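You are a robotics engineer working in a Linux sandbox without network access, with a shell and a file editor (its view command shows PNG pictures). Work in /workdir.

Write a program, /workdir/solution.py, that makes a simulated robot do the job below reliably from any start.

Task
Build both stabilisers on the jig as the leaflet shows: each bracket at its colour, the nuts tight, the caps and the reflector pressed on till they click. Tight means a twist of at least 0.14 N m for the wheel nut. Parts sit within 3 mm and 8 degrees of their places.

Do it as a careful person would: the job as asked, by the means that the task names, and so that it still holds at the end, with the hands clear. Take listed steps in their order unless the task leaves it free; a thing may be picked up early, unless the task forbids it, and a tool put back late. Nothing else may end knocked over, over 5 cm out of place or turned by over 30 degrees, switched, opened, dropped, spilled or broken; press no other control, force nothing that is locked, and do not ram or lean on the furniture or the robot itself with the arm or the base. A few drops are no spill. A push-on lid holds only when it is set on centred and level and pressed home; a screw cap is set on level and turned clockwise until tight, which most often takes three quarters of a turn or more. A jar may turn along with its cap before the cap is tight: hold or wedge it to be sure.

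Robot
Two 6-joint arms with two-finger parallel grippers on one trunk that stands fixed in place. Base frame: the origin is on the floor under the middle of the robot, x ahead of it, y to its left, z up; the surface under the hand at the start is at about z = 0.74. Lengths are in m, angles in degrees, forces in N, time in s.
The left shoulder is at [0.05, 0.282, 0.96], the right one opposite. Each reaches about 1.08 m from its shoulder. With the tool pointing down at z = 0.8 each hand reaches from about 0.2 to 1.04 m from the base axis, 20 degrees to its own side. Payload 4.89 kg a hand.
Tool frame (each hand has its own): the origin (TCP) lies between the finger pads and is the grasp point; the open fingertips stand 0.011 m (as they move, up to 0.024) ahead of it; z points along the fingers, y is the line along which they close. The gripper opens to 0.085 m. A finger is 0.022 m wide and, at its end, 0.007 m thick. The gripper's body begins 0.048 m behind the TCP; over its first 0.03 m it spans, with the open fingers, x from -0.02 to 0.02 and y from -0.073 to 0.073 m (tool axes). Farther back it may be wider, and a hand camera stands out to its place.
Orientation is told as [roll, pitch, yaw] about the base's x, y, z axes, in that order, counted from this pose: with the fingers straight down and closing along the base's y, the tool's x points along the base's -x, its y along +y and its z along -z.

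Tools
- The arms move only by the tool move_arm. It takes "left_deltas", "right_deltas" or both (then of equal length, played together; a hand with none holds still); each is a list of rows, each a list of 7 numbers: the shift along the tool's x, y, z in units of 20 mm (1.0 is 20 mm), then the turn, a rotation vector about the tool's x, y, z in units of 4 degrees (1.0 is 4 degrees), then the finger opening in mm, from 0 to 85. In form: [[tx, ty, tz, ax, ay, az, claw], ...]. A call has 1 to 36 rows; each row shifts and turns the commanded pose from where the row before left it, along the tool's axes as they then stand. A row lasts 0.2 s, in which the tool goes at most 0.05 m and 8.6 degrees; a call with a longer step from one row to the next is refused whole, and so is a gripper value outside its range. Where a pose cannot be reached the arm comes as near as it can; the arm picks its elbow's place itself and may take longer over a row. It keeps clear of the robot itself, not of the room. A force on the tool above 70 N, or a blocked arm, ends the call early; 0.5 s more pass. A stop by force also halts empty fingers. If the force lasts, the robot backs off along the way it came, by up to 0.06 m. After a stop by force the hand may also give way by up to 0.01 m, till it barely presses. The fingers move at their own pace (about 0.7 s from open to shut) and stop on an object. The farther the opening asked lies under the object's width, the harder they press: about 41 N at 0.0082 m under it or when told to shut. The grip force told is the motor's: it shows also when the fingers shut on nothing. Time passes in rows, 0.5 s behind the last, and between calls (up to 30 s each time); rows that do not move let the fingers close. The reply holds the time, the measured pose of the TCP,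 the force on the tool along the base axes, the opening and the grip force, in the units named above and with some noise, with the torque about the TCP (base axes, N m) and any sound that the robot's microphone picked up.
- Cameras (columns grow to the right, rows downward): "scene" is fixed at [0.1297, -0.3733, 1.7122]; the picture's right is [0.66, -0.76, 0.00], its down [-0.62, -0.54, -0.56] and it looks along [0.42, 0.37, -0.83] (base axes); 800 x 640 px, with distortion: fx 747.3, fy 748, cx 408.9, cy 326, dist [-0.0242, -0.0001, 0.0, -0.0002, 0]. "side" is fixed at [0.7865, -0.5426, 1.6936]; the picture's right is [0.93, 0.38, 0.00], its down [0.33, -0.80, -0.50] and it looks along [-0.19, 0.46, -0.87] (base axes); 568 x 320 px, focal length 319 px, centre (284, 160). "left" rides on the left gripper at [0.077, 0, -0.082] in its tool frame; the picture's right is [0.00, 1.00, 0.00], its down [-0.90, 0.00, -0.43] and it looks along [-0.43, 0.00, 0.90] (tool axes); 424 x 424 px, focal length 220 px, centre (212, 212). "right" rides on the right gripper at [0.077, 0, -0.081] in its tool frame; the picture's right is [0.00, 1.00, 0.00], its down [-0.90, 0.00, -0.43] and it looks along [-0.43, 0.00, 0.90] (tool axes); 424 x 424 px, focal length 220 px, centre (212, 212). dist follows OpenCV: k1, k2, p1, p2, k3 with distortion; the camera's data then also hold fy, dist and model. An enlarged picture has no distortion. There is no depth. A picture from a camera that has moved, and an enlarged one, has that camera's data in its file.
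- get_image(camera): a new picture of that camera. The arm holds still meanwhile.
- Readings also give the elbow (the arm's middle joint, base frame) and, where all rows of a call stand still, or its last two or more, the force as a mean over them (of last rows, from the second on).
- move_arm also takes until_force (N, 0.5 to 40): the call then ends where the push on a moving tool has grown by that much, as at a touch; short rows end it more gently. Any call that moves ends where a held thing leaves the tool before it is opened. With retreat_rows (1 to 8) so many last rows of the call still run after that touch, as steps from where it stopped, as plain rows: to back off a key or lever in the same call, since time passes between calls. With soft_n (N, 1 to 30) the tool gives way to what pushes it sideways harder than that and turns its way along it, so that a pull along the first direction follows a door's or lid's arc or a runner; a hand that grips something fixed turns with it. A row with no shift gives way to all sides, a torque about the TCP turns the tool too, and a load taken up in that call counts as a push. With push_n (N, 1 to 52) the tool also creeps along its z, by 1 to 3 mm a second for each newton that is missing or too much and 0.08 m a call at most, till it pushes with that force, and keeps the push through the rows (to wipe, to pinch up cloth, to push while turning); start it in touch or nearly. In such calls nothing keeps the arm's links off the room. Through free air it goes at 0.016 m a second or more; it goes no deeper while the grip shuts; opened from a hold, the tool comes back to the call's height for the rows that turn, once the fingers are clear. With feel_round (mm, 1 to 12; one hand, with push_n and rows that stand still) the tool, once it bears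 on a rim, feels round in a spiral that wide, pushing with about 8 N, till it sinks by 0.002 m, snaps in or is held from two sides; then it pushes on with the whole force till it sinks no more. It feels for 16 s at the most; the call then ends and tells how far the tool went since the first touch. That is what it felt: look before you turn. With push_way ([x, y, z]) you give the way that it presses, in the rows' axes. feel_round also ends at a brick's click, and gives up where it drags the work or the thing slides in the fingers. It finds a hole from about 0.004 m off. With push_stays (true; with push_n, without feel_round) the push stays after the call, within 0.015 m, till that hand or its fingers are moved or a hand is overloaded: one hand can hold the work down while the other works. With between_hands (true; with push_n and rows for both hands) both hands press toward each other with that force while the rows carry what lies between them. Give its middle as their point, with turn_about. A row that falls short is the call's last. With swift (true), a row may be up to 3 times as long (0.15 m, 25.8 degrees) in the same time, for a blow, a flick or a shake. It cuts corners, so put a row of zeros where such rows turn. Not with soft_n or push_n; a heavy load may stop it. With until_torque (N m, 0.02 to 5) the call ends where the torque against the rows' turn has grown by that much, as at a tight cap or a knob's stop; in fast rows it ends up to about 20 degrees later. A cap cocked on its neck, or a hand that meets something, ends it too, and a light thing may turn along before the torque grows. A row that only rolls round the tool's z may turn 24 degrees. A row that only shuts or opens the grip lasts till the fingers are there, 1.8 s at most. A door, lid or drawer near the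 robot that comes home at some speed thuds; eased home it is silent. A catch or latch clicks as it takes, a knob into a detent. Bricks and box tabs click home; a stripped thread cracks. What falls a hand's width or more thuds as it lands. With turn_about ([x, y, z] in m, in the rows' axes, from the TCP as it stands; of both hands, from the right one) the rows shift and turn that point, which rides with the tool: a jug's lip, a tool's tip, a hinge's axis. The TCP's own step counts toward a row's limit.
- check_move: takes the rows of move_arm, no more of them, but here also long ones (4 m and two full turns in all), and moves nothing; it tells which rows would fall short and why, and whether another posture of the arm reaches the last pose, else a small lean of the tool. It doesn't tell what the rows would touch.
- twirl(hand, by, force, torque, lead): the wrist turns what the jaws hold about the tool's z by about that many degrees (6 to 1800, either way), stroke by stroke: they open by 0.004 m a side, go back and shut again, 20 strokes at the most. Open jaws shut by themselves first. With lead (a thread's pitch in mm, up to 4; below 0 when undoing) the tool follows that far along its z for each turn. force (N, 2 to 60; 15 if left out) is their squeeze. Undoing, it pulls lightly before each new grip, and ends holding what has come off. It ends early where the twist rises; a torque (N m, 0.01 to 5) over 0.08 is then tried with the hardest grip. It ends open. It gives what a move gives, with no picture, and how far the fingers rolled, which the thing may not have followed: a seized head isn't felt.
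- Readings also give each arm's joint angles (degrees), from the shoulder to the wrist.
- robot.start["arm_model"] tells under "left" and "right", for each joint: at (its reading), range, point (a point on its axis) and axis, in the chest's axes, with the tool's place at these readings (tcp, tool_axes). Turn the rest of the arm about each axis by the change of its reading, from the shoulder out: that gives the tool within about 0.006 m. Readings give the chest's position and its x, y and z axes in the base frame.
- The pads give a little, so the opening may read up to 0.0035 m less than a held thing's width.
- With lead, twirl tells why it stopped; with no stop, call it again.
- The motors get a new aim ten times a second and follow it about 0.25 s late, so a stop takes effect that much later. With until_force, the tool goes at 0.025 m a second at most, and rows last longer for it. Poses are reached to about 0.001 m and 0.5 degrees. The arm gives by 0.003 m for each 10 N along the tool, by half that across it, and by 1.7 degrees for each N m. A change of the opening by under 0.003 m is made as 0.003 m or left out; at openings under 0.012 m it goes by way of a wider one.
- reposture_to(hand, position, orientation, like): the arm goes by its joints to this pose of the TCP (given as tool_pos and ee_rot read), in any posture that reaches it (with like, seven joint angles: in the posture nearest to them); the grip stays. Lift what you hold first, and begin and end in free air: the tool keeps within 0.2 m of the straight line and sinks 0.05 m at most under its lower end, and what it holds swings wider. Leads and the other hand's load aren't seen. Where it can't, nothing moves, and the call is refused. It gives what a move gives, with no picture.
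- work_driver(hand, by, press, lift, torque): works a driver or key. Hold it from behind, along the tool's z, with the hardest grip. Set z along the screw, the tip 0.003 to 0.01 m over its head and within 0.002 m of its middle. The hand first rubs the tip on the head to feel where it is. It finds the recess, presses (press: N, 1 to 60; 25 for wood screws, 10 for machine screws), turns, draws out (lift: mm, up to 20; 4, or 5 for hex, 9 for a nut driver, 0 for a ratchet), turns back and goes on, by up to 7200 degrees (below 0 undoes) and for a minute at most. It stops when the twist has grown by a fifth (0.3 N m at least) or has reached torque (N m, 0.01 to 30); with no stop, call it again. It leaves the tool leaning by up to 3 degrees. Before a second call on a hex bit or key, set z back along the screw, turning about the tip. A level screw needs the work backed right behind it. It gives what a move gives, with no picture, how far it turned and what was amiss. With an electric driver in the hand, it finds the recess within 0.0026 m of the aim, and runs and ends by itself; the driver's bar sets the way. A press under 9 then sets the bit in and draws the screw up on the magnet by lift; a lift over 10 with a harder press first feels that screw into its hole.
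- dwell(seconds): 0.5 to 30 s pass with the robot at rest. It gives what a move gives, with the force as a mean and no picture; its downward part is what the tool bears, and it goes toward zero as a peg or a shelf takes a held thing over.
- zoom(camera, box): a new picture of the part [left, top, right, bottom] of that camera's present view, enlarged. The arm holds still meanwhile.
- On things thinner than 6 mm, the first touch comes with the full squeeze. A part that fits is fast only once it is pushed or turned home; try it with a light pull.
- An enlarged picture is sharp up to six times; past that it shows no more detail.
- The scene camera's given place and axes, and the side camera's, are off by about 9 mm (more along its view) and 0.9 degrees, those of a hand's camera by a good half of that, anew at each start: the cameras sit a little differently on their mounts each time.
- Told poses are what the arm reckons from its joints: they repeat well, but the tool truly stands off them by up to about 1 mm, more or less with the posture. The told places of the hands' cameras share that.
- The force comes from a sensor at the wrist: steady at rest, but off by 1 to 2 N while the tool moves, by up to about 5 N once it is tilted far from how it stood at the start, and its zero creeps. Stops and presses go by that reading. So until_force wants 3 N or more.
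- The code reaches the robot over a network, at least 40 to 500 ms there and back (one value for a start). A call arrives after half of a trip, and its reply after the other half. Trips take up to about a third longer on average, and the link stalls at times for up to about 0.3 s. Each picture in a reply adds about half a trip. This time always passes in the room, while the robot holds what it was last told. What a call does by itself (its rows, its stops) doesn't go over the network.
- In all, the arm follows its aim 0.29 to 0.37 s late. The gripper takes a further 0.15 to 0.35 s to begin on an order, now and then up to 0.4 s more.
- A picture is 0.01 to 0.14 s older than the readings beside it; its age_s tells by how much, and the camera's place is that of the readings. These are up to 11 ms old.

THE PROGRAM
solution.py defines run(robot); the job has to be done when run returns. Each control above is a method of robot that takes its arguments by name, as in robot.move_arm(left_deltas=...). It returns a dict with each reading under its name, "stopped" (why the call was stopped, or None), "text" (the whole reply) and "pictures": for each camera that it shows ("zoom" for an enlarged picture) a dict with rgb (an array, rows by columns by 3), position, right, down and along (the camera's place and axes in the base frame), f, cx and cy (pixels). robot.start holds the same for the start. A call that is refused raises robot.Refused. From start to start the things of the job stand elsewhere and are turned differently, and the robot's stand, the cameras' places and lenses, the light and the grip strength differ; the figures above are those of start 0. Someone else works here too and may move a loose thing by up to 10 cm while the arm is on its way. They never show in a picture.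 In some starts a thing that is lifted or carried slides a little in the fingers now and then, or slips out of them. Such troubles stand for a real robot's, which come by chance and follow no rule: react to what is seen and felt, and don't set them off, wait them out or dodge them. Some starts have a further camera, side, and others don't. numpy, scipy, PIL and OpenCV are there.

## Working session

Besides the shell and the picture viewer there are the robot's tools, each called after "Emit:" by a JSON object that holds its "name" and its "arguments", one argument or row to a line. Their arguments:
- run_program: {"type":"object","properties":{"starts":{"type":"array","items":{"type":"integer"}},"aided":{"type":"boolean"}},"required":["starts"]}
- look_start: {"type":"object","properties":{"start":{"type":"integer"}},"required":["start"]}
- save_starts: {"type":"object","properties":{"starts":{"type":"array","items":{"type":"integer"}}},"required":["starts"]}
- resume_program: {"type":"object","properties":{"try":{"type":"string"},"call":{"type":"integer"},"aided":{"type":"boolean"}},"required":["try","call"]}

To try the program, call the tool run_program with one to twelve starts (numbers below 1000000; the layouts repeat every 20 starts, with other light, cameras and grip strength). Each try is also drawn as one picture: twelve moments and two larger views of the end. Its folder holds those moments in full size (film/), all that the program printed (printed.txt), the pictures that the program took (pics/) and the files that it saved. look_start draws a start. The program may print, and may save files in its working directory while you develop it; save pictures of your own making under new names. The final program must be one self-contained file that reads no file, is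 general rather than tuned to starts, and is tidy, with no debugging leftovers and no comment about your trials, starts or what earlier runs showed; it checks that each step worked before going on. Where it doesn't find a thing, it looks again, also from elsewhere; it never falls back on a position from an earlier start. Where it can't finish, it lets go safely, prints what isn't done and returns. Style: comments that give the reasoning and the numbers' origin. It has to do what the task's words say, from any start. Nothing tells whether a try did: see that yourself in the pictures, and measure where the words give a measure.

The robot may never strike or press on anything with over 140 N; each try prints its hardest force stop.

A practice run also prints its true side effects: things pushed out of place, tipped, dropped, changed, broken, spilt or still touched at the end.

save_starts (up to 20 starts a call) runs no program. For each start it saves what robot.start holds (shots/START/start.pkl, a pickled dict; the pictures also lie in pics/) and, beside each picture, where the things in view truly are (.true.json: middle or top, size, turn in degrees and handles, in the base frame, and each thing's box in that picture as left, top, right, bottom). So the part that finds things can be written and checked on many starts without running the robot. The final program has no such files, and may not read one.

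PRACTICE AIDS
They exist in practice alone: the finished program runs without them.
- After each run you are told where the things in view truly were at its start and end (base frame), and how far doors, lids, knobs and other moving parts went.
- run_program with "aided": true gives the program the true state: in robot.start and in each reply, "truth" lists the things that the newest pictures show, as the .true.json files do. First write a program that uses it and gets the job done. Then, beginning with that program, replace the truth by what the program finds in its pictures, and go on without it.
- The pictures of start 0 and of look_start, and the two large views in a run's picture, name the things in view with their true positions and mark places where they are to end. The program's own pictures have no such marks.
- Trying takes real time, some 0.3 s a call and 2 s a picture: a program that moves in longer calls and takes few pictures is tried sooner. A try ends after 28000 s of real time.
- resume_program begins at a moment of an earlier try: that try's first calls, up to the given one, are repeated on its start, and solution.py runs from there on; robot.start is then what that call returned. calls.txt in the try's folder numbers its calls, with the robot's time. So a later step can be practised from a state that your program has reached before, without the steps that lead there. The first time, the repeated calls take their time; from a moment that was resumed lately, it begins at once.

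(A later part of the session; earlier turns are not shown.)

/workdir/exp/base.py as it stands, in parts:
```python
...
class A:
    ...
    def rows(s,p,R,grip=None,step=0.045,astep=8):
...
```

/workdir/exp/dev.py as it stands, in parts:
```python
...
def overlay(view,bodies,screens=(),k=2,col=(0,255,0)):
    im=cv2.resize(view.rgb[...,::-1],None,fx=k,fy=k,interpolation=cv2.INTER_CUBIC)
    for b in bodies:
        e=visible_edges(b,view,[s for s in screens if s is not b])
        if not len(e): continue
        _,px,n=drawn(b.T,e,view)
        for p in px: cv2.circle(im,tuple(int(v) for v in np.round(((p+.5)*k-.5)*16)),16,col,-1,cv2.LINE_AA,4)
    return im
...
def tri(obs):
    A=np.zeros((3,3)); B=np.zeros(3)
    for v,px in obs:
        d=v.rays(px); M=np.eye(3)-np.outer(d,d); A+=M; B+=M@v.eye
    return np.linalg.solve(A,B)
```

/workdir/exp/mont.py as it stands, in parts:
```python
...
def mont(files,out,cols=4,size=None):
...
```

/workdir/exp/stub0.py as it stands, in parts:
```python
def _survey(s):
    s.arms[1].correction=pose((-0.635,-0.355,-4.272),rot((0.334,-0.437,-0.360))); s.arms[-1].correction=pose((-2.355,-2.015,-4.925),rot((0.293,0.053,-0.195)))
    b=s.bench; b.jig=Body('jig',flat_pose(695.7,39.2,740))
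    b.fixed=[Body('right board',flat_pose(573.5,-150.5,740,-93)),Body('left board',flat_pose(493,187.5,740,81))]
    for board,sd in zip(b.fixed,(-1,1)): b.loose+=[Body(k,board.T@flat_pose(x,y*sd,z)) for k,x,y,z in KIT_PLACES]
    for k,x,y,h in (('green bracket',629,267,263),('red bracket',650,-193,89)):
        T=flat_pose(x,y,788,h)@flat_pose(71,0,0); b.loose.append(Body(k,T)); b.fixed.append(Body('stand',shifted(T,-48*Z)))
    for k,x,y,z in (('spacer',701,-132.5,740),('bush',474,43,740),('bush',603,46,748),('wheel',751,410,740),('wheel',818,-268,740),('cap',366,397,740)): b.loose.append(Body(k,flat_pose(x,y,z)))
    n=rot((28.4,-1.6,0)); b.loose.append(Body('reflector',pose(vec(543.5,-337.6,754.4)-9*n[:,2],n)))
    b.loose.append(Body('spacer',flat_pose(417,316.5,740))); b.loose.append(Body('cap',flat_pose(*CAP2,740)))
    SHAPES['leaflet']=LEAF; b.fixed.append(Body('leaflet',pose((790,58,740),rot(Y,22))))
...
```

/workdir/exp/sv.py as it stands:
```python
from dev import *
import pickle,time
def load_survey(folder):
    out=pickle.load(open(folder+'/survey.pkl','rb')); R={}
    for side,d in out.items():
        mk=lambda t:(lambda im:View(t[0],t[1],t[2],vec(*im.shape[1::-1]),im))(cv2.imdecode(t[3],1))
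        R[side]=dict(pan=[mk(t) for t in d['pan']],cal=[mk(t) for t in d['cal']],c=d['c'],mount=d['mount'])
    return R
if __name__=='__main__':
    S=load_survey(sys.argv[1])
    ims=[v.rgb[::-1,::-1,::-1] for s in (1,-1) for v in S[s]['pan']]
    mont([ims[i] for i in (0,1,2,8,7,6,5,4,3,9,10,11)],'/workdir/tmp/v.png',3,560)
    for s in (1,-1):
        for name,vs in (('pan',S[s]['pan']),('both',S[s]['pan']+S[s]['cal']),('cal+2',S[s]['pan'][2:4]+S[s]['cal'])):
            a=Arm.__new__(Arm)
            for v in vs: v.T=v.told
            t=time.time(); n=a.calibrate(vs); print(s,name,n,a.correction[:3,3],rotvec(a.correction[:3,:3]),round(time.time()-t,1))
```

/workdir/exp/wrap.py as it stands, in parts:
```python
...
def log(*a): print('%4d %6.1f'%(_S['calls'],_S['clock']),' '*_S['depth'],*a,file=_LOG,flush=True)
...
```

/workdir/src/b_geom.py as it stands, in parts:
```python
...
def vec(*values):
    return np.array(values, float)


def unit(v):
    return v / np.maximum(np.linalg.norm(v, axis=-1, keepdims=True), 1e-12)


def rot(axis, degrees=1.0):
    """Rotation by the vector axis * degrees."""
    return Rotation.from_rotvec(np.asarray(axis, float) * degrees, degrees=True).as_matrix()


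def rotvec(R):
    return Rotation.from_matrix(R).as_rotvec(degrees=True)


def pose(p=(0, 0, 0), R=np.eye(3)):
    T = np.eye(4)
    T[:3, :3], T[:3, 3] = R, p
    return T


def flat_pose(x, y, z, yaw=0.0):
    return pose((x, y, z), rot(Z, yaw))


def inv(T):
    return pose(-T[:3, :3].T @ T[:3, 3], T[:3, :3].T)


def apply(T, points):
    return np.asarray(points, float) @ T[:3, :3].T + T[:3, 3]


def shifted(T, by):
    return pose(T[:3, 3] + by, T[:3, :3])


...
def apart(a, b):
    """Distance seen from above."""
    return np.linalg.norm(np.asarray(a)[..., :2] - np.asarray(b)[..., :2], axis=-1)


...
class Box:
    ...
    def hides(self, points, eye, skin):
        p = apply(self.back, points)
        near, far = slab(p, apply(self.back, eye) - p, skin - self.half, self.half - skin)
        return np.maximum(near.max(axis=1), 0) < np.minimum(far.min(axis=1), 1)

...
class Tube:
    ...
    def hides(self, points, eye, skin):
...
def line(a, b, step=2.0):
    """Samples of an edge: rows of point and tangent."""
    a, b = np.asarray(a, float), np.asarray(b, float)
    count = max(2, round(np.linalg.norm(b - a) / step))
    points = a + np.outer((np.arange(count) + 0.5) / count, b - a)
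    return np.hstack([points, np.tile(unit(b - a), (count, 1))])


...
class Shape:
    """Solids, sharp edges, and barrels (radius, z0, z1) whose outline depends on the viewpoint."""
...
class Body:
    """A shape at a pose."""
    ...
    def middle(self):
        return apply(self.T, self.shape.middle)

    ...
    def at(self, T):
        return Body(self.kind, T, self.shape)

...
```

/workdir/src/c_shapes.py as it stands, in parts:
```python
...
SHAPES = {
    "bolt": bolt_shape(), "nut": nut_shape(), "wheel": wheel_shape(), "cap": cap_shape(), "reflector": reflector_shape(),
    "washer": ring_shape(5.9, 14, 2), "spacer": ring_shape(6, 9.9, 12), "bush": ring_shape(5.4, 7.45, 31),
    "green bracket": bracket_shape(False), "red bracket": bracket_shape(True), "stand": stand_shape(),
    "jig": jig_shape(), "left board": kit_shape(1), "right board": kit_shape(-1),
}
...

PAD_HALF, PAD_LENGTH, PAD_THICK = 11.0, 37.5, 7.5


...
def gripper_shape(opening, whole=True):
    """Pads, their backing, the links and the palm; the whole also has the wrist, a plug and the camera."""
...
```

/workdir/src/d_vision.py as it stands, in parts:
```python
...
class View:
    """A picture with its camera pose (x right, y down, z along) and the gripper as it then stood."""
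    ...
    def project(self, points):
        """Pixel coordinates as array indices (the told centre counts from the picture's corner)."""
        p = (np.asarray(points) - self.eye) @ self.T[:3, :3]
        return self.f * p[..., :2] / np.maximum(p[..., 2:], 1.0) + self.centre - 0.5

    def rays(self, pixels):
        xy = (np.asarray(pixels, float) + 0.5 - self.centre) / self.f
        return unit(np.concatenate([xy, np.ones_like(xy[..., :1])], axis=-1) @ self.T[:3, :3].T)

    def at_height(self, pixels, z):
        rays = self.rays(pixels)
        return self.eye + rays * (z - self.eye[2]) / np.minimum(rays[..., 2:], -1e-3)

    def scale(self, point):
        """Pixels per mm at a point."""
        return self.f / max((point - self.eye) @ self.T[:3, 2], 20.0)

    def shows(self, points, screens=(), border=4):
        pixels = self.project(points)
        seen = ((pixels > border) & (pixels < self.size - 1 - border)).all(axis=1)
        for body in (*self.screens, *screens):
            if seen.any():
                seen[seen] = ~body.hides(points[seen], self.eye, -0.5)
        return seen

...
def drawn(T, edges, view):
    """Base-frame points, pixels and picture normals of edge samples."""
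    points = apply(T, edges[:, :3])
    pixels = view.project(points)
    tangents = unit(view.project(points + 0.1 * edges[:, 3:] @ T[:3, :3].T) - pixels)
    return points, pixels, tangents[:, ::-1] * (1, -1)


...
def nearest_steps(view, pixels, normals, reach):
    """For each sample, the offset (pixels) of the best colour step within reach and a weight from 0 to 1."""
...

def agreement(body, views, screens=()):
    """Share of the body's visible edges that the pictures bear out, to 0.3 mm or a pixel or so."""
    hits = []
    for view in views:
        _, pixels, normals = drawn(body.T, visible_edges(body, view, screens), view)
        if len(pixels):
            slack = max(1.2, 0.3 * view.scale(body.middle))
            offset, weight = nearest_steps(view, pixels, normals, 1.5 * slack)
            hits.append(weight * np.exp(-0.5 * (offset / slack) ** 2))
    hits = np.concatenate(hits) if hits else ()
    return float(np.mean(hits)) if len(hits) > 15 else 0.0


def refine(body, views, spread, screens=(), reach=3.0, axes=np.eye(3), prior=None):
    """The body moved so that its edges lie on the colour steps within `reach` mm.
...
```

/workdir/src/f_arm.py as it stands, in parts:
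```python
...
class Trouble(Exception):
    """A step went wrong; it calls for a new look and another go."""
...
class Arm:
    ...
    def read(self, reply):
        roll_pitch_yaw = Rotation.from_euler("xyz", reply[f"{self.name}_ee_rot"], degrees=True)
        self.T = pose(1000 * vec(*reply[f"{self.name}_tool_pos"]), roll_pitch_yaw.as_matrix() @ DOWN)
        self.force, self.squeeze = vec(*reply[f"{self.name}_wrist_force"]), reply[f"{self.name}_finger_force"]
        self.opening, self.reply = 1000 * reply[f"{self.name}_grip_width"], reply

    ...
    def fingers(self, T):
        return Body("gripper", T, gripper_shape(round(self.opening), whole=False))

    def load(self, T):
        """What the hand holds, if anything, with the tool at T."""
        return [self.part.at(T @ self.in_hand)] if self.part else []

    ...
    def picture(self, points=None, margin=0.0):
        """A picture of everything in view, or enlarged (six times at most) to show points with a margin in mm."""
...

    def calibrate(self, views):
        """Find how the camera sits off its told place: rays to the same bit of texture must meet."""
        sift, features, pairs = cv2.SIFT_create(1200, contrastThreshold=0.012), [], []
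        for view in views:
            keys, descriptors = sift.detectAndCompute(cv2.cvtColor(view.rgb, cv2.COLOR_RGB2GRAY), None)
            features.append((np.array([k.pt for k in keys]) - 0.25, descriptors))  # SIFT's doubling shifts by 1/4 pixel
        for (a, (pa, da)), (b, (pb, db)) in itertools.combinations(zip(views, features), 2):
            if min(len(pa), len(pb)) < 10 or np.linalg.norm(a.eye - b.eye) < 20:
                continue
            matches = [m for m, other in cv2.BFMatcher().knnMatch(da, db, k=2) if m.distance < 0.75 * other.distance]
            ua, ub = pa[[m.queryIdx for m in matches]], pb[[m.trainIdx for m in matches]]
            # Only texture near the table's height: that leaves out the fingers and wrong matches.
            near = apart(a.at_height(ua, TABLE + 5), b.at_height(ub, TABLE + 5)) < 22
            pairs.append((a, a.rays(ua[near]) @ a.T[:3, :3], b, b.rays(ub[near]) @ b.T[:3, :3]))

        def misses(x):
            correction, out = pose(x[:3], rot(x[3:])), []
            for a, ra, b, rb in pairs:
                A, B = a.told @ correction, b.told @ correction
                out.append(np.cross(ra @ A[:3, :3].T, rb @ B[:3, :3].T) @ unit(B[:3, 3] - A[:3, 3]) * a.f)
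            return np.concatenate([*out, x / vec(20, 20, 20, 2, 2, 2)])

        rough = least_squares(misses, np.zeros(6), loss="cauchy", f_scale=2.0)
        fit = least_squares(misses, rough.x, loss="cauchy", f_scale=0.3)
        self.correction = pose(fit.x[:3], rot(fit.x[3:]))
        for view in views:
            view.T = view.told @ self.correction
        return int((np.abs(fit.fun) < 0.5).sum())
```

View /workdir/tmp/v.png

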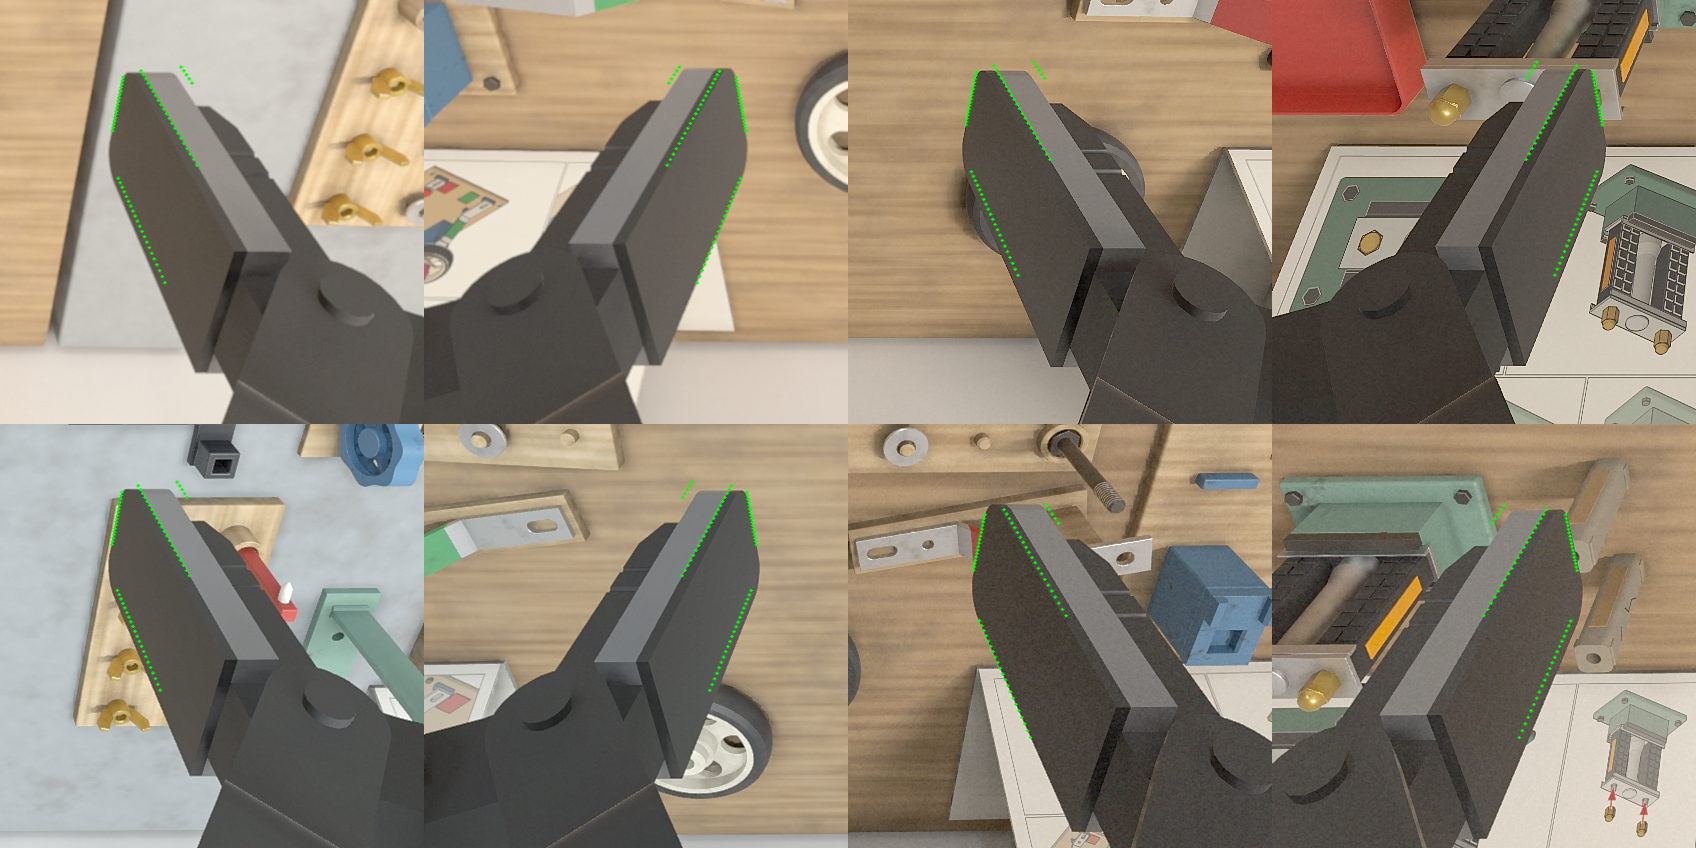

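```bash
cd /workdir/exp && cat > p2.py <<'E'
from sv import *
def pads(x,c):
    E=[];S=[]
    for s in (1,-1):
        y=s*(c/2+x['in']); ym=s*(c/2+x['m']); yo=s*(c/2+x['t']); tip=x['tip']; h=x['h']; r=x['r']; hf=x['hf']
        E+=[line((-hf,y,-24),(-hf,y,4),1),line((h,ym,-24),(h,ym,4),1),line((-5,y,tip),(5,y,tip),.5),line((h,yo,-24),(h,yo,4),1),line((h,s*(c/2+2),r),(h,s*(c/2+7),r),.3)]
        S.append(Box((-9,9),(s*(c/2+2),s*(c/2+5)),(-24,8)))
    return Shape(S,E)
if __name__=='__main__':
  x0=dict(t=7.7,m=1.3,tip=11,h=11,hf=11,r=-26.5,**{'in':0})
  D=[]
  for n in range(20):
    S=load_survey(glob.glob('/workdir/runs/01[34]_start%d'%n)[0])
    for s in (1,-1): D.append((S[s]['cal'],S[s]['cal'][0].told@inv(S[s]['mount']),S[s]['c']))
  pickle.dump(D,open('/workdir/tmp/pads.pkl','wb'))
  ims=[]
  for vs,T,c in D:
        b=Body('pads',T,pads(x0,c))
        f=refine(b,vs,(4,4,4,.4,.4,.4),reach=6,axes=T[:3,:3]); E=inv(T)@f.T; print(c,E[:3,3],rotvec(E[:3,:3]),round(f.score,2))
        for v in vs[:1]:
            v2=View(v.T,v.f,v.centre,v.size,((v.rgb/255.)**.6*255).astype(np.uint8)); ims.append(overlay(v2,[f],k=1))
  mont(ims[:4],'/workdir/tmp/v.png',4,424)
E
python3 p2.py
```

```text
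85.1 [-2.94  0.48  3.04] [-0.45 -0.12  0.24] 0.71
85.1 [-3.7   1.95  4.02] [-0.07 -0.02  0.04] 0.63
85.2 [-7.1  -2.99  9.7 ] [-0.37  0.08  0.1 ] 0.69
85.2 [1.   4.36 0.9 ] [-0.    0.17 -0.01] 0.66
85.1 [-1.1   0.56 -6.6 ] [-0.07  0.05  0.06] 0.39
85.1 [-0.32 -0.37  3.29] [-0.26 -0.02 -0.01] 0.57
85.1 [-4.65  1.4   6.25] [ 0.11  0.01 -0.11] 0.69
85.1 [-0.76  0.6  -3.38] [ 0.36  0.07 -0.3 ] 0.68
85.3 [-1.05  1.82  4.72] [-0.06 -0.01  0.  ] 0.38
85.3 [-3.25 -1.06  4.2 ] [-0.25 -0.07  0.04] 0.42
85.1 [-1.02 -4.77  3.49] [ 0.1  -0.02  0.01] 0.41
85.1 [-2.09  3.95  5.14] [-0.33 -0.    0.14] 0.36
85.2 [-1.16 -3.1  -8.7 ] [ 0.09  0.08 -0.04] 0.68
85.2 [-3.38  1.29 12.87] [ 0.27 -0.17 -0.33] 0.69
85.2 [ 2.63 -0.1  -5.45] [-0.03  0.13 -0.01] 0.69
85.2 [ 6.25  0.6  -6.26] [ 0.12  0.23 -0.15] 0.65
85.2 [-3.75  0.7   3.22] [-0.03  0.03  0.07] 0.69
85.2 [-4.15 -4.01  0.41] [-0.03 -0.01  0.09] 0.47
85.3 [-4.5  -3.7  -1.34] [-0.15  0.02  0.17] 0.69
85.3 [-2.06  1.67  0.78] [-0.22 -0.11  0.05] 0.63
85.3 [-1.88  0.82 -0.32] [0.01 0.18 0.13] 0.67
85.3 [ 0.39 -1.75 -6.41] [0.   0.04 0.06] 0.4
85.2 [-1.87 -5.2   0.47] [-0.08  0.04  0.23] 0.7
85.2 [-2.4  -0.81  2.88] [ 0.17  0.13 -0.26] 0.66
85.2 [-0.18  0.41  9.31] [-0.07  0.1   0.12] 0.67
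85.2 [5.48 2.2  0.32] [ 0.09  0.02 -0.18] 0.67
85.3 [11.33  2.44  0.98] [-0.14  0.18  0.1 ] 0.69
85.3 [ 0.88 -0.31  1.17] [ 0.11  0.05 -0.16] 0.63
85.1 [-4.58  3.6   3.45] [ 0.13  0.03 -0.18] 0.46
85.1 [-0.74  1.57  3.4 ] [ 0.18 -0.01 -0.31] 0.66
85.1 [  2.15  -3.78 -10.23] [-0.13 -0.09  0.17] 0.67
85.1 [-0.04  1.86 -1.61] [ 0.02  0.02 -0.15] 0.65
85.3 [-0.64  2.28  0.54] [ 0.23 -0.03 -0.04] 0.68
85.3 [ 3.71  0.58 -2.82] [-0.08  0.1   0.03] 0.65
85.0 [-2.43 -6.55  1.4 ] [ 0.04  0.05 -0.02] 0.48
85.0 [-3.34 -2.38  5.35] [ 0.12 -0.02 -0.  ] 0.4
85.3 [  5.2    0.66 -13.58] [-0.07 -0.01  0.11] 0.67
85.3 [-4.65 -5.    1.04] [ 0.01 -0.06  0.05] 0.37
85.3 [ 1.85 -2.67  1.17] [-0.06 -0.02  0.07] 0.42
85.3 [ 0.72 -0.86  1.75] [ 0.07 -0.04 -0.07] 0.44
```

```bash
cd /workdir/exp && cat > p3.py <<'E'
from p2 import *
D=pickle.load(open('/workdir/tmp/pads.pkl','rb'))
x0=dict(t=7.7,m=1.3,tip=11,h=11,hf=11,r=-26.5,**{'in':0})
c=85.2; F=[]
t=time.time()
for vs,T,_ in D:
    sh=pads(x0,c); best=None
    for d in itertools.product((-5,0,5),(-4,0,4),(-7,0,7)):
        f=refine(Body('pads',T@pose(d),sh),vs,(6,6,6,.4,.4,.4),reach=3,axes=T[:3,:3],prior=T)
        if not best or f.score>best.score: best=f
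    F.append(best)
print(time.time()-t); print(np.array([f.score for f in F]))
E=np.array([(inv(T)@f.T)[:3,3] for f,(vs,T,_) in zip(F,D)]); print(E.mean(0),E.std(0))
# mean offsets per edge
for it in range(4):
    names=['in','m','t','r','hf']; rows=[];rhs=[];W=[]
    for k,(f,(vs,T,_)) in enumerate(zip(F,D)):
        for v in vs:
            e=f.shape.edges; P=apply(f.T,e[:,:3]); keep=v.shows(P); _,px,n=drawn(f.T,e[keep],v); o,w=nearest_steps(v,px,n,3.)
            J=np.zeros((keep.sum(),len(names)+6*len(F)))
            for i,nm in enumerate(names):
                e2=pads({**x0,nm:x0[nm]+.01},c).edges[keep]; J[:,i]=((v.project(apply(f.T,e2[:,:3]))-px)*n).sum(1)/.01
            for j in range(6):
                d=np.zeros(6); d[j]=.01; J[:,len(names)+6*k+j]=((v.project(apply(f.T@pose(d[:3],rot(d[3:])),e[keep,:3]))-px)*n).sum(1)/.01
            rows.append(J);rhs.append(o);W.append(w/(1+o**2))
    J=np.vstack(rows);o=np.concatenate(rhs);w=np.concatenate(W)
    pr=np.r_[np.full(len(names),30.),np.tile([.0,.0,.0,10,10,10],len(F))]
    cur=np.r_[np.zeros(len(names)),np.concatenate([np.r_[0,0,0,rotvec((inv(T)@f.T)[:3,:3])] for f,(vs,T,_) in zip(F,D)])]
    d=np.linalg.solve(J.T*w@J+np.diag(pr+1e-3),J.T*w@o-pr*cur)
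    for i,nm in enumerate(names): x0[nm]+=d[i]
    sh=pads(x0,c); F=[Body('pads',f.T@pose(dd[:3],rot(dd[3:])),sh) for f,dd in zip(F,d[len(names):].reshape(-1,6))]
    print({k:round(float(v),2) for k,v in x0.items()},np.sqrt(np.average(o**2,weights=w)))
E=np.array([np.r_[(inv(T)@f.T)[:3,3],rotvec((inv(T)@f.T)[:3,:3])] for f,(vs,T,_) in zip(F,D)]); print(E.mean(0),E.std(0)); print(E[:2])
print(np.array([agreement(f,d[0]) for f,d in zip(F,D)]))
ims=[overlay(View(v.T,v.f,v.centre,v.size,((v.rgb/255.)**.6*255).astype(np.uint8)),[f],k=1) for f,d in list(zip(F,D))[4:6] for v in d[0]]
mont(ims,'/workdir/tmp/v.png',4,424)
E
python3 p3.py
```

```text
13.109523296356201
[0.71 0.63 0.69 0.66 0.69 0.57 0.69 0.68 0.67 0.63 0.67 0.65 0.68 0.69 0.69 0.65 0.69 0.63 0.69 0.63 0.67 0.6  0.7  0.66 0.67 0.67 0.4  0.63 0.65 0.66 0.66 0.65 0.68 0.65 0.47 0.63 0.68 0.6  0.71
 0.7 ]
[ 0.41 -0.58 -0.68] [3.58 3.42 5.79]
{'t': 7.85, 'm': 1.36, 'tip': 11.0, 'h': 11.0, 'hf': 10.94, 'r': -26.38, 'in': -0.1} 0.4308377286077521
{'t': 7.94, 'm': 1.32, 'tip': 11.0, 'h': 11.0, 'hf': 10.94, 'r': -26.35, 'in': -0.13} 0.2164544191970117
{'t': 8.0, 'm': 1.29, 'tip': 11.0, 'h': 11.0, 'hf': 10.94, 'r': -26.34, 'in': -0.16} 0.21247717748749578
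{'t': 8.05, 'm': 1.26, 'tip': 11.0, 'h': 11.0, 'hf': 10.93, 'r': -26.32, 'in': -0.18} 0.218563614358873
[ 0.51 -0.6  -1.01 -0.04 -0.05 -0.06] [3.57 3.39 5.78 0.24 0.29 0.35]
[[-2.94  0.45  2.73 -0.53 -0.36  0.16]
 [-3.72  1.96  3.75 -0.03 -0.22  0.11]]
[0.71 0.65 0.71 0.67 0.71 0.58 0.7  0.7  0.7  0.65 0.69 0.68 0.69 0.7  0.71 0.69 0.71 0.65 0.7  0.65 0.69 0.62 0.72 0.68 0.69 0.68 0.48 0.65 0.66 0.68 0.69 0.67 0.69 0.67 0.48 0.65 0.7  0.61 0.73
 0.71]
```

```bash
cd /workdir && python3 - <<'E'
import re
s=open('src/f_arm.py').read()
i=s.index('    def calibrate(self, views):')
s=s[:i]+'''    def find_pads(self):
        """Pose of the wide open pads in the camera's frame.  The camera may be 15 mm off its told place."""
        pads, fits = Body("pads", self.T), []
        views = [self.picture(apply(self.T, PAD_EDGES[side * PAD_EDGES[:, 1] > 0, :3]), 14) for side in (1, -1)]
        for view in views:
            view.T, view.screens = view.told, []
        for guess in itertools.product(range(-12, 13, 4), range(-8, 9, 4), range(-15, 16, 6)):
            fits.append(pads.at(self.T @ pose(guess)))
        fits = sorted(fits, key=lambda body: -agreement(body, views, slack=1.2))[:12]
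        best = max((refine(body, views, (6, 6, 6, 0.4, 0.4, 0.4), prior=self.T) for body in fits), key=lambda body: body.score)
        if best.score < 0.5:
            raise Trouble("can't make out the finger pads")
        return inv(views[0].told) @ best.T

    def calibrate(self, pads, views):
        """Find how the camera sits off its told place.

        The pads fix its position.  Its turn follows from this: rays to the same bit of texture must meet."""
        sift, features, pairs = cv2.SIFT_create(1500, contrastThreshold=0.012), [], []
        for view in views:
            keys, descriptors = sift.detectAndCompute(cv2.cvtColor(view.rgb, cv2.COLOR_RGB2GRAY), None)
            features.append((np.array([k.pt for k in keys]) - 0.25, descriptors))  # SIFT's doubling shifts by 1/4 pixel
        for (a, (pa, da)), (b, (pb, db)) in itertools.combinations(zip(views, features), 2):
            if min(len(pa), len(pb)) > 10 and 20 < np.linalg.norm(a.eye - b.eye) < 350:
                matches = [m for m, other in cv2.BFMatcher().knnMatch(da, db, k=2) if m.distance < 0.75 * other.distance]
                ra, rb = a.rays(pa[[m.queryIdx for m in matches]]), b.rays(pb[[m.trainIdx for m in matches]])
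                # Rays that miss widely are wrong matches, and parallel ones lie on the fingers.
                normals = np.cross(ra, rb)
                keep = (np.abs(normals @ unit(b.eye - a.eye)) < 0.02) & (np.linalg.norm(normals, axis=1) > 0.1)
                pairs.append((a, ra[keep] @ a.T[:3, :3], b, rb[keep] @ b.T[:3, :3]))

        def correction(turn):
            return pose(inv(self.mount)[:3, 3] - rot(turn) @ pads[:3, 3], rot(turn))

        def misses(turn):
            out = []
            for a, ra, b, rb in pairs:
                A, B = a.told @ correction(turn), b.told @ correction(turn)
                out.append(np.cross(ra @ A[:3, :3].T, rb @ B[:3, :3].T) @ unit(B[:3, 3] - A[:3, 3]) * a.f)
            return np.concatenate([*out, turn])

        rough = least_squares(misses, np.zeros(3), loss="cauchy", f_scale=3.0)
        self.correction = correction(least_squares(misses, rough.x, loss="cauchy", f_scale=0.7).x)
        for view in views:
            view.T = view.told @ self.correction
'''
open('src/f_arm.py','w').write(s)
s=open('src/d_vision.py').read()
s=s.replace('''def agreement(body, views, screens=()):
    """Share of the body's visible edges that the pictures bear out, to 0.3 mm or a pixel or so."""''','''def agreement(body, views, screens=(), slack=0.3):
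    """Share of the body's visible edges that the pictures bear out, to `slack` mm or a pixel or so."""''')
s=s.replace('''            slack = max(1.2, 0.3 * view.scale(body.middle))
            offset, weight = nearest_steps(view, pixels, normals, 1.5 * slack)
            hits.append(weight * np.exp(-0.5 * (offset / slack) ** 2))''','''            slack_px = max(1.2, slack * view.scale(body.middle))
            offset, weight = nearest_steps(view, pixels, normals, 1.5 * slack_px)
            hits.append(weight * np.exp(-0.5 * (offset / slack_px) ** 2))''')
open('src/d_vision.py','w').write(s)
s=open('src/c_shapes.py').read()
s=s.replace('''PAD_HALF, PAD_LENGTH, PAD_THICK = 11.0, 37.5, 7.5
''','''PAD_HALF, PAD_LENGTH, PAD_THICK = 11.0, 37.5, 7.7

# What the hand's camera sees of the wide open pads: the dark inner face's outline, and the light flank.
PAD_EDGES = np.vstack([line(vec(*a) * (1, s, 1), vec(*b) * (1, s, 1), step) for s in (1, -1) for a, b, step in [
    ((-11, 42.5, -24), (-11, 42.5, 4), 1), ((-5, 42.5, 11), (5, 42.5, 11), 0.5), ((11, 43.95, -24), (11, 43.95, 4), 1),
    ((11, 50.45, -24), (11, 50.45, 4), 1), ((11, 44.6, -26.4), (11, 49.6, -26.4), 0.3)]])
SHAPES["pads"] = Shape([Box((-9, 9), (45 * s, 48 * s), (-24, 8)) for s in (1, -1)], [PAD_EDGES])
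''')
open('src/c_shapes.py','w').write(s)
E
cd exp && cat > p4.py <<'E'
from sv import *
def calibrated(folder):
    S=load_survey(folder); out={}
    for s in (1,-1):
        a=Arm.__new__(Arm); a.mount=S[s]['mount']; a.T=S[s]['cal'][0].told@inv(a.mount); it=iter(S[s]['cal']); a.picture=lambda *x:next(it)
        pads=a.find_pads(); a.calibrate(pads,S[s]['pan']); out[s]=a.correction
        for v in S[s]['pan']: v.screens=[Body('gripper',v.told@inv(a.mount),gripper_shape(85,False))]
    return S,out
def plane(views):
    sift=cv2.SIFT_create(3000,contrastThreshold=0.01); F=[sift.detectAndCompute(cv2.cvtColor(v.rgb,cv2.COLOR_RGB2GRAY),None) for v in views]; P=[]
    for (a,(ka,da)),(b,(kb,db)) in itertools.combinations(zip(views,F),2):
        if np.linalg.norm(a.eye-b.eye)>300: continue
        for m,o in cv2.BFMatcher().knnMatch(da,db,k=2):
            if m.distance<.75*o.distance:
                pa,pb=np.array(ka[m.queryIdx].pt)-.25,np.array(kb[m.trainIdx].pt)-.25
                if apart(a.at_height(pa,740),b.at_height(pb,740))<4: P.append(tri([(a,pa),(b,pb)]))
    P=np.array(P); return len(P),np.median(P[:,2])
if __name__=='__main__':
  R={}
  for n in range(20):
    t=time.time()
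    try: S,out=calibrated(glob.glob('/workdir/runs/01[34]_start%d'%n)[0])
    except Trouble as e: print(n,e); continue
    R[n]=out
    print(n,*[(out[s][:3,3],rotvec(out[s][:3,:3])) for s in (1,-1)],round(time.time()-t,1),[plane(S[s]['pan']) for s in (1,-1)] if n<6 else '')
  pickle.dump(R,open('/workdir/tmp/corr.pkl','wb'))
E
python3 p4.py 2>&1 | sed 's/array//g; s/np.float64//g'
```

```text
0 (([ 0.1 , -0.53, -4.25]), ([ 0.46, -0.39, -0.31])) (([-2.02, -0.89, -5.49]), ([ 0.43,  0.  , -0.11])) 3.3 [(708, (739.9010315007847)), (909, (740.5770610080306))]
1 (([  4.48,  -2.99, -11.38]), ([-0.34, -0.77, -0.2 ])) (([-4.57,  0.53, -0.01]), ([-0.39,  0.1 , -0.03])) 3.4 [(821, (739.4981981126459)), (433, (739.9795823159798))]
2 (([ 2.97, -1.28, 11.34]), ([-0.14, -0.42,  0.4 ])) (([ 1.45,  1.48, -3.21]), ([ 0.24, -0.55,  0.02])) 3.5 [(488, (739.9121213133571)), (370, (741.2651082001208))]
3 (([-1.73, -1.13, -7.79]), ([0.25, 0.23, 0.21])) (([-0.41, -2.18,  2.74]), ([0.03, 0.07, 0.49])) 3.3 [(1257, (740.0032402620616)), (492, (740.5981869969319))]
4 (([-0.72, -3.7 ,  6.48]), ([ 0.33, -0.64, -0.07])) (([-0.29, -2.45, -7.48]), ([-0.15,  0.02, -0.25])) 3.2 [(1093, (740.6693687399426)), (991, (739.7661578204434))]
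5 (([5.7 , 1.09, 7.83]), ([ 0.2 ,  0.55, -0.18])) (([-4.81,  3.14,  0.79]), ([ 0.07, -0.88, -0.33])) 3.2 [(1032, (739.8040689895396)), (1142, (739.742730745602))]
6 (([ 3.19, -4.43,  7.31]), ([0.24, 0.07, 0.31])) (([ -0.96,   4.18, -13.4 ]), ([ 0.84, -0.02,  0.53])) 3.3 
7 (([0.32, 0.05, 6.16]), ([ 0.04, -0.12,  0.01])) (([-0.46,  2.32,  8.65]), ([-0.35,  0.04,  0.38])) 3.3 
8 (([-1.32, -1.45, -4.56]), ([ 0.31,  0.26, -0.19])) (([5.09, 0.64, 3.4 ]), ([ 0.62,  0.37, -0.4 ])) 3.3 
9 (([ 3.54, -3.82, -0.77]), ([ 0.45, -0.02, -0.3 ])) (([-1.26,  0.79, -2.1 ]), ([ 1.23, -0.24, -0.07])) 3.2 
10 (([-1.56, -2.75,  0.04]), ([-0.49,  0.33, -0.21])) (([ 3.34,  1.3 , 11.36]), ([ 0.49,  0.37, -0.15])) 3.2 
11 (([ 4.08, -0.81, -1.35]), ([ 0.39,  0.54, -0.11])) (([ 1.3 , -1.56, -3.32]), ([-0.31, -0.13,  0.38])) 3.1 
12 (([-0.92,  3.85, -8.34]), ([ 0.01,  0.2 , -0.2 ])) (([-2.  ,  5.89,  1.98]), ([ 0.49, -0.01,  0.33])) 3.2 
13 (([-2.45, 10.14,  4.38]), ([-0.29, -0.02, -0.12])) (([ 1.02,  1.29, -0.43]), ([ 0.01, -0.26,  0.37])) 3.1 
14 (([-4.81,  0.39,  1.33]), ([ 0.15, -0.51,  0.33])) (([-0.93,  1.12, -3.47]), ([ 0.22, -0.2 ,  0.42])) 3.3 
15 (([ 3.16, -1.89,  9.92]), ([ 0.43,  0.23, -0.35])) (([-0.33, -0.  ,  1.2 ]), ([ 0.45, -0.71,  0.35])) 3.3 
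16 (([-3.17,  0.08, -0.62]), ([ 0.23,  0.46, -0.02])) (([-0.47,  2.85,  4.13]), ([ 0.42, -0.09, -0.08])) 3.4 
17 (([7.96, 1.25, 3.31]), ([-0.01,  0.06, -0.55])) (([ 3.97,  2.99, -0.25]), ([ 0.56,  0.39, -0.04])) 3.4 
18 (([-1.9 , -0.49, 14.52]), ([ 0.41,  0.6 , -0.38])) (([6.54, 0.26, 4.02]), ([0.85, 0.36, 0.02])) 3.3 
19 (([4.82, 5.13, 5.89]), ([ 0.25,  0.03, -0.2 ])) (([2.79, 5.19, 4.73]), ([0.67, 0.25, 0.02])) 3.3 
```

```bash
cd /workdir && ls shots/7 shots/7/pics && python3 -c "
import json
d=json.load(open('shots/7/pics/000_scene.true.json')); print(json.dumps(d)[:900])"
cd exp && cat >> sv.py <<'E'
E
cat > sw.py <<'E'
from sv import *
CORR=pickle.load(open('/workdir/tmp/corr.pkl','rb'))
def survey_views(n):
    S=load_survey(glob.glob('/workdir/runs/01[34]_start%d'%n)[0]); out=[]
    for s in (1,-1):
        for v in S[s]['pan']:
            v.T=v.told@CORR[n][s]; v.screens=[Body('gripper',v.told@inv(S[s]['mount']),gripper_shape(85,False))]; v.side=s; out.append(v)
    return out
def truth(n):
    T={}
    for f in sorted(glob.glob('/workdir/shots/%d/pics/*.true.json'%n)):
        d=json.load(open(f))
        for t in (d if isinstance(d,list) else d.get('things',d)):
            T[json.dumps({k:v for k,v in t.items() if k!='box'},sort_keys=True)]=t
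    return list(T.values())
E
cat > c1.py <<'E'
from sw import *
def lc(rgb):
    L=np.log(rgb.astype(np.float32)+4); return np.stack([L[...,0]-L[...,1],L[...,2]-L[...,1],L[...,1]],-1)
for n in range(20):
    V=survey_views(n); out=[]
    for i in (2,3,4,8,9,10):
        c=lc(cv2.blur(V[i].rgb,(3,3)))[::4,::4].reshape(-1,3); out.append(np.median(c,0))
    w=[]
    for i in (2,8):
        c=lc(cv2.blur(V[i].rgb,(3,3)))[::4,::4].reshape(-1,3); c=c[c[:,2]>np.percentile(c[:,2],88)]; w.append(np.median(c,0))
    print(n,out[1],out[2],'white',w[0],'|',out[4],out[5],'white',w[1],'diff',(out[2]-w[0])[:2],(out[5]-w[1])[:2])
E
python3 c1.py
```

```text
shots/7:
pics
start.pkl

shots/7/pics:
000_left.json
000_left.png
000_left.true.json
000_right.json
000_right.png
000_right.true.json
000_scene.json
000_scene.png
000_scene.true.json
000_side.json
000_side.png
000_side.true.json
{"time_s": 0.0, "things": [{"name": "wheel bolt", "centre": [0.566, 0.28, 0.785], "size": [0.017, 0.02, 0.07], "yaw": -90.0, "tilt": 0, "foot_top_z": [0.75, 0.82], "box": [481, 212, 491, 242]}, {"name": "green-banded bracket", "centre": [0.534, 0.198, 0.761], "size": [0.026, 0.174, 0.044], "yaw": 109.0, "tilt": 25, "foot_top_z": [0.704, 0.818], "box": [401, 247, 500, 269]}, {"name": "thick spacer", "centre": [0.424, 0.109, 0.746], "size": [0.02, 0.02, 0.012], "yaw": -154.0, "tilt": 0, "foot_top_z": [0.74, 0.752], "box": [369, 266, 380, 278]}, {"name": "wheel washer", "centre": [0.566, 0.38, 0.759], "size": [0.028, 0.028, 0.002], "yaw": -90.0, "tilt": 0, "foot_top_z": [0.758, 0.76], "box": [500, 198, 515, 209]}, {"name": "brass bush", "centre": [0.581, 0.339, 0.765], "size": [0.015, 0.015, 0.031], "yaw": -8.0, "tilt": 0, "foot_top_z": [0.75, 0.781], "box": [501, 208, 510, 226]}, {"name": 
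0 [ 0.28 -0.41  4.87] [ 0.28 -0.42  4.91] white [ 0.07 -0.11  5.4 ] | [ 0.28 -0.43  4.66] [ 0.29 -0.43  4.58] white [ 0.06 -0.12  5.33] diff [ 0.21 -0.3 ] [ 0.23 -0.31]
1 [ 0.23 -0.33  4.86] [ 0.23 -0.33  4.78] white [ 0.03 -0.04  5.38] | [ 0.25 -0.34  4.66] [ 0.25 -0.34  4.52] white [ 0.03 -0.05  5.45] diff [ 0.21 -0.29] [ 0.22 -0.29]
2 [ 0.32 -0.47  4.55] [ 0.31 -0.46  4.61] white [ 0.09 -0.16  5.22] | [ 0.33 -0.44  4.6 ] [ 0.33 -0.45  4.6 ] white [ 0.1  -0.14  5.16] diff [ 0.22 -0.31] [ 0.23 -0.31]
3 [ 0.19 -0.32  4.84] [ 0.19 -0.32  4.83] white [-0.01 -0.04  5.31] | [ 0.28 -0.39  4.69] [ 0.28 -0.39  4.67] white [ 0.06 -0.1   5.23] diff [ 0.2  -0.28] [ 0.21 -0.29]
4 [ 0.28 -0.45  4.76] [ 0.28 -0.44  4.71] white [ 0.06 -0.15  5.44] | [ 0.27 -0.46  4.68] [ 0.28 -0.47  4.57] white [ 0.02 -0.15  5.49] diff [ 0.22 -0.29] [ 0.25 -0.32]
5 [ 0.27 -0.4   4.66] [ 0.27 -0.39  4.76] white [ 0.07 -0.11  5.15] | [ 0.26 -0.39  4.72] [ 0.27 -0.39  4.55] white [ 0.06 -0.11  5.16] diff [ 0.2  -0.28] [ 0.21 -0.28]
6 [ 0.23 -0.38  4.7 ] [ 0.22 -0.37  4.75] white [ 0.06 -0.12  5.24] | [ 0.27 -0.37  4.7 ] [ 0.29 -0.38  4.63] white [ 0.09 -0.11  5.34] diff [ 0.16 -0.24] [ 0.2  -0.27]
7 [ 0.28 -0.41  4.81] [ 0.28 -0.41  4.77] white [ 0.06 -0.12  5.47] | [ 0.27 -0.38  4.76] [ 0.28 -0.39  4.64] white [ 0.05 -0.09  5.33] diff [ 0.22 -0.3 ] [ 0.23 -0.3 ]
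8 [ 0.4  -0.52  4.55] [ 0.38 -0.51  4.6 ] white [ 0.18 -0.22  5.  ] | [ 0.27 -0.42  4.58] [ 0.27 -0.42  4.56] white [ 0.06 -0.13  5.09] diff [ 0.2  -0.29] [ 0.22 -0.29]
9 [ 0.32 -0.47  4.57] [ 0.32 -0.47  4.8 ] white [ 0.11 -0.17  5.04] | [ 0.34 -0.49  4.48] [ 0.34 -0.49  4.47] white [ 0.12 -0.18  4.97] diff [ 0.21 -0.3 ] [ 0.22 -0.31]
10 [ 0.33 -0.49  4.65] [ 0.33 -0.48  4.77] white [ 0.12 -0.18  5.36] | [ 0.3  -0.48  4.53] [ 0.3  -0.48  4.62] white [ 0.07 -0.16  5.18] diff [ 0.22 -0.3 ] [ 0.23 -0.32]
11 [ 0.3  -0.46  4.75] [ 0.29 -0.45  4.79] white [ 0.08 -0.15  5.35] | [ 0.36 -0.51  4.73] [ 0.36 -0.51  4.64] white [ 0.14 -0.2   5.38] diff [ 0.21 -0.3 ] [ 0.23 -0.31]
12 [ 0.25 -0.41  4.86] [ 0.25 -0.41  4.76] white [ 0.05 -0.12  5.26] | [ 0.27 -0.43  4.66] [ 0.27 -0.43  4.63] white [ 0.06 -0.13  5.24] diff [ 0.2  -0.29] [ 0.21 -0.3 ]
13 [ 0.28 -0.45  4.89] [ 0.28 -0.45  4.92] white [ 0.08 -0.16  5.33] | [ 0.27 -0.43  4.62] [ 0.27 -0.43  4.62] white [ 0.05 -0.12  5.31] diff [ 0.2  -0.29] [ 0.22 -0.31]
14 [ 0.28 -0.41  4.58] [ 0.27 -0.4   4.67] white [ 0.06 -0.11  5.16] | [ 0.21 -0.41  4.68] [ 0.21 -0.41  4.64] white [-0.01 -0.12  5.21] diff [ 0.21 -0.29] [ 0.22 -0.29]
15 [ 0.3  -0.5   4.85] [ 0.29 -0.49  4.86] white [ 0.15 -0.38  5.25] | [ 0.29 -0.46  4.75] [ 0.29 -0.46  4.64] white [ 0.11 -0.29  5.16] diff [ 0.15 -0.1 ] [ 0.18 -0.17]
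16 [ 0.29 -0.43  4.85] [ 0.29 -0.42  4.8 ] white [ 0.09 -0.13  5.26] | [ 0.26 -0.42  4.71] [ 0.26 -0.42  4.54] white [ 0.04 -0.11  5.15] diff [ 0.21 -0.3 ] [ 0.22 -0.31]
17 [ 0.23 -0.42  4.93] [ 0.23 -0.43  4.9 ] white [ 0.02 -0.12  5.43] | [ 0.25 -0.44  4.62] [ 0.25 -0.44  4.58] white [ 0.02 -0.13  5.31] diff [ 0.21 -0.3 ] [ 0.22 -0.31]
18 [ 0.27 -0.38  4.55] [ 0.27 -0.38  4.53] white [ 0.05 -0.09  5.15] | [ 0.28 -0.35  4.51] [ 0.28 -0.36  4.47] white [ 0.06 -0.07  5.23] diff [ 0.22 -0.29] [ 0.22 -0.29]
19 [ 0.3  -0.5   4.75] [ 0.3  -0.51  4.67] white [ 0.06 -0.16  5.39] | [ 0.29 -0.5   4.83] [ 0.29 -0.49  4.9 ] white [ 0.02 -0.14  5.54] diff [ 0.24 -0.35] [ 0.27 -0.35]
```

```bash
cd /workdir/exp && cat >> sw.py <<'E'
NAMES={'wheel bolt':'bolt','green-banded bracket':'green bracket','red-banded bracket':'red bracket','thick spacer':'spacer','wheel washer':'washer','brass bush':'bush','stabiliser wheel':'wheel','hub cap':'cap','wheel nut':'nut'}
def truth(n):
    T={}
    for f in sorted(glob.glob('/workdir/shots/%d/pics/*.true.json'%n)):
        for t in json.load(open(f))['things']:
            T[t['name'],tuple(t['centre'])]=t
    return list(T.values())
def truth_bodies(n,upright=True):
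    out=[]
    for t in truth(n):
        k=NAMES.get(t['name'])
        if not k: continue
        b=Body(k,flat_pose(0,0,0,t['yaw']+(90 if 'bracket' in k else 0))); b.T=shifted(b.T,1000*np.array(t['centre'])-b.middle); b.tilt=t['tilt']
        if not upright or t['tilt']<2: out.append(b)
    return out
def lc(rgb):
    L=np.log(rgb.astype(np.float32)+4); return np.stack([L[...,0]-L[...,1],L[...,2]-L[...,1],L[...,1]],-1)
E
cat > c2.py <<'E'
from sw import *
import matplotlib
E
python3 c2.py; cat > c2.py <<'E'
from sw import *
S={}
def add(k,x): S.setdefault(k,[]).append(x)
for n in range(20):
    V=survey_views(n); B=truth_bodies(n)
    ref={s:np.median(np.vstack([lc(v.rgb[::8,::8]).reshape(-1,3) for v in V if v.side==s]),0) for s in (1,-1)}
    for v in V:
        c=lc(cv2.GaussianBlur(v.rgb,(0,0),1.0)); c[...,:2]-=ref[v.side][:2]
        w=c[::4,::4].reshape(-1,3); c[...,2]-=np.median(w[np.hypot(w[:,0],w[:,1])<.08,2]); v.c=c
    for b in B:
        vs=[v for v in V if v.shows(b.middle[None],border=30)[0]]
        f=refine(b,vs,(2,2,1,.5,.5,1),reach=2.5)
        for v in vs:
            P=apply(f.T,f.shape.skin); px=v.project(P); 
            lo=np.maximum(px.min(0).astype(int)-12,0); hi=np.minimum(px.max(0).astype(int)+12,v.size.astype(int))
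            g=np.stack(np.meshgrid(np.arange(lo[0],hi[0]),np.arange(lo[1],hi[1])),-1); far=v.eye+v.rays(g.reshape(-1,2))*900
            m=f.hides(far,v.eye).reshape(g.shape[:2]).astype(np.uint8)
            for s in v.screens: m&=~s.hides(far,v.eye,-3).reshape(g.shape[:2])
            if not m.any(): continue
            inner=cv2.erode(m,np.ones((3,3)))>0; ring=(cv2.dilate(m,np.ones((15,15)))>0)&~(cv2.dilate(m,np.ones((5,5)))>0)
            c=v.c[lo[1]:hi[1],lo[0]:hi[0]]
            x=c[inner]; add(b.kind,x[np.random.permutation(len(x))[:150]])
            if b.kind in('bush','spacer','cap','wheel'): x=c[ring]; add('around',x[np.random.permutation(len(x))[:60]])
    for v in (V[2],V[3],V[8],V[9]): add('scene',v.c[::23,::23].reshape(-1,3))
S={k:np.vstack(v) for k,v in S.items()}; pickle.dump(S,open('/workdir/tmp/cols.pkl','wb'))
E
time python3 c2.py; cat > c3.py <<'E'
from sw import *
S=pickle.load(open('/workdir/tmp/cols.pkl','rb')); ims=[]
def hist(x,y,rx,ry,name):
    H=np.histogram2d(y,x,bins=200,range=[ry,rx])[0][::-1]; im=cv2.applyColorMap((255*np.log1p(H)/np.log1p(H.max())).astype(np.uint8),cv2.COLORMAP_INFERNO)
    im=cv2.resize(im,(300,300),interpolation=cv2.INTER_NEAREST)
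    for t in np.arange(-3,3,.5):
        X_=int((t-rx[0])/(rx[1]-rx[0])*300); Y_=int(300-(t-ry[0])/(ry[1]-ry[0])*300); im[::3,X_:X_+1 if X_>=0 else 0]=90+100*(t==0); im[Y_:Y_+1 if Y_>=0 else 0,::3]=90+100*(t==0)
    cv2.putText(im,name,(4,14),0,.5,(255,255,255)); return im
K=['around','bush','spacer','bolt','nut','washer']
ims=[hist(S[k][:,0],S[k][:,1],(-.75,.75),(-1,.75),k+' a,b') for k in K]+[hist(S[k][:,1],S[k][:,2],(-1,.75),(-2.2,1.2),k+' b,l') for k in K]
K=['scene','wheel','cap','green bracket','red bracket']
ims+=[hist(S[k][:,0],S[k][:,1],(-1.3,2),(-1,1.5),k+' a,b') for k in K]+[hist(S['wheel'][:,1],S['wheel'][:,2],(-1,.75),(-2.2,1.2),'wheel b,l')]
mont(ims,'/workdir/tmp/v.png',6)
E
python3 c3.py
```

```text
Traceback (most recent call last):
  File "/workdir/exp/c2.py", line 2, in <module>
    import matplotlib
ModuleNotFoundError: No module named 'matplotlib'

real	0m55.093s
user	1m2.981s
sys	0m0.483s
```

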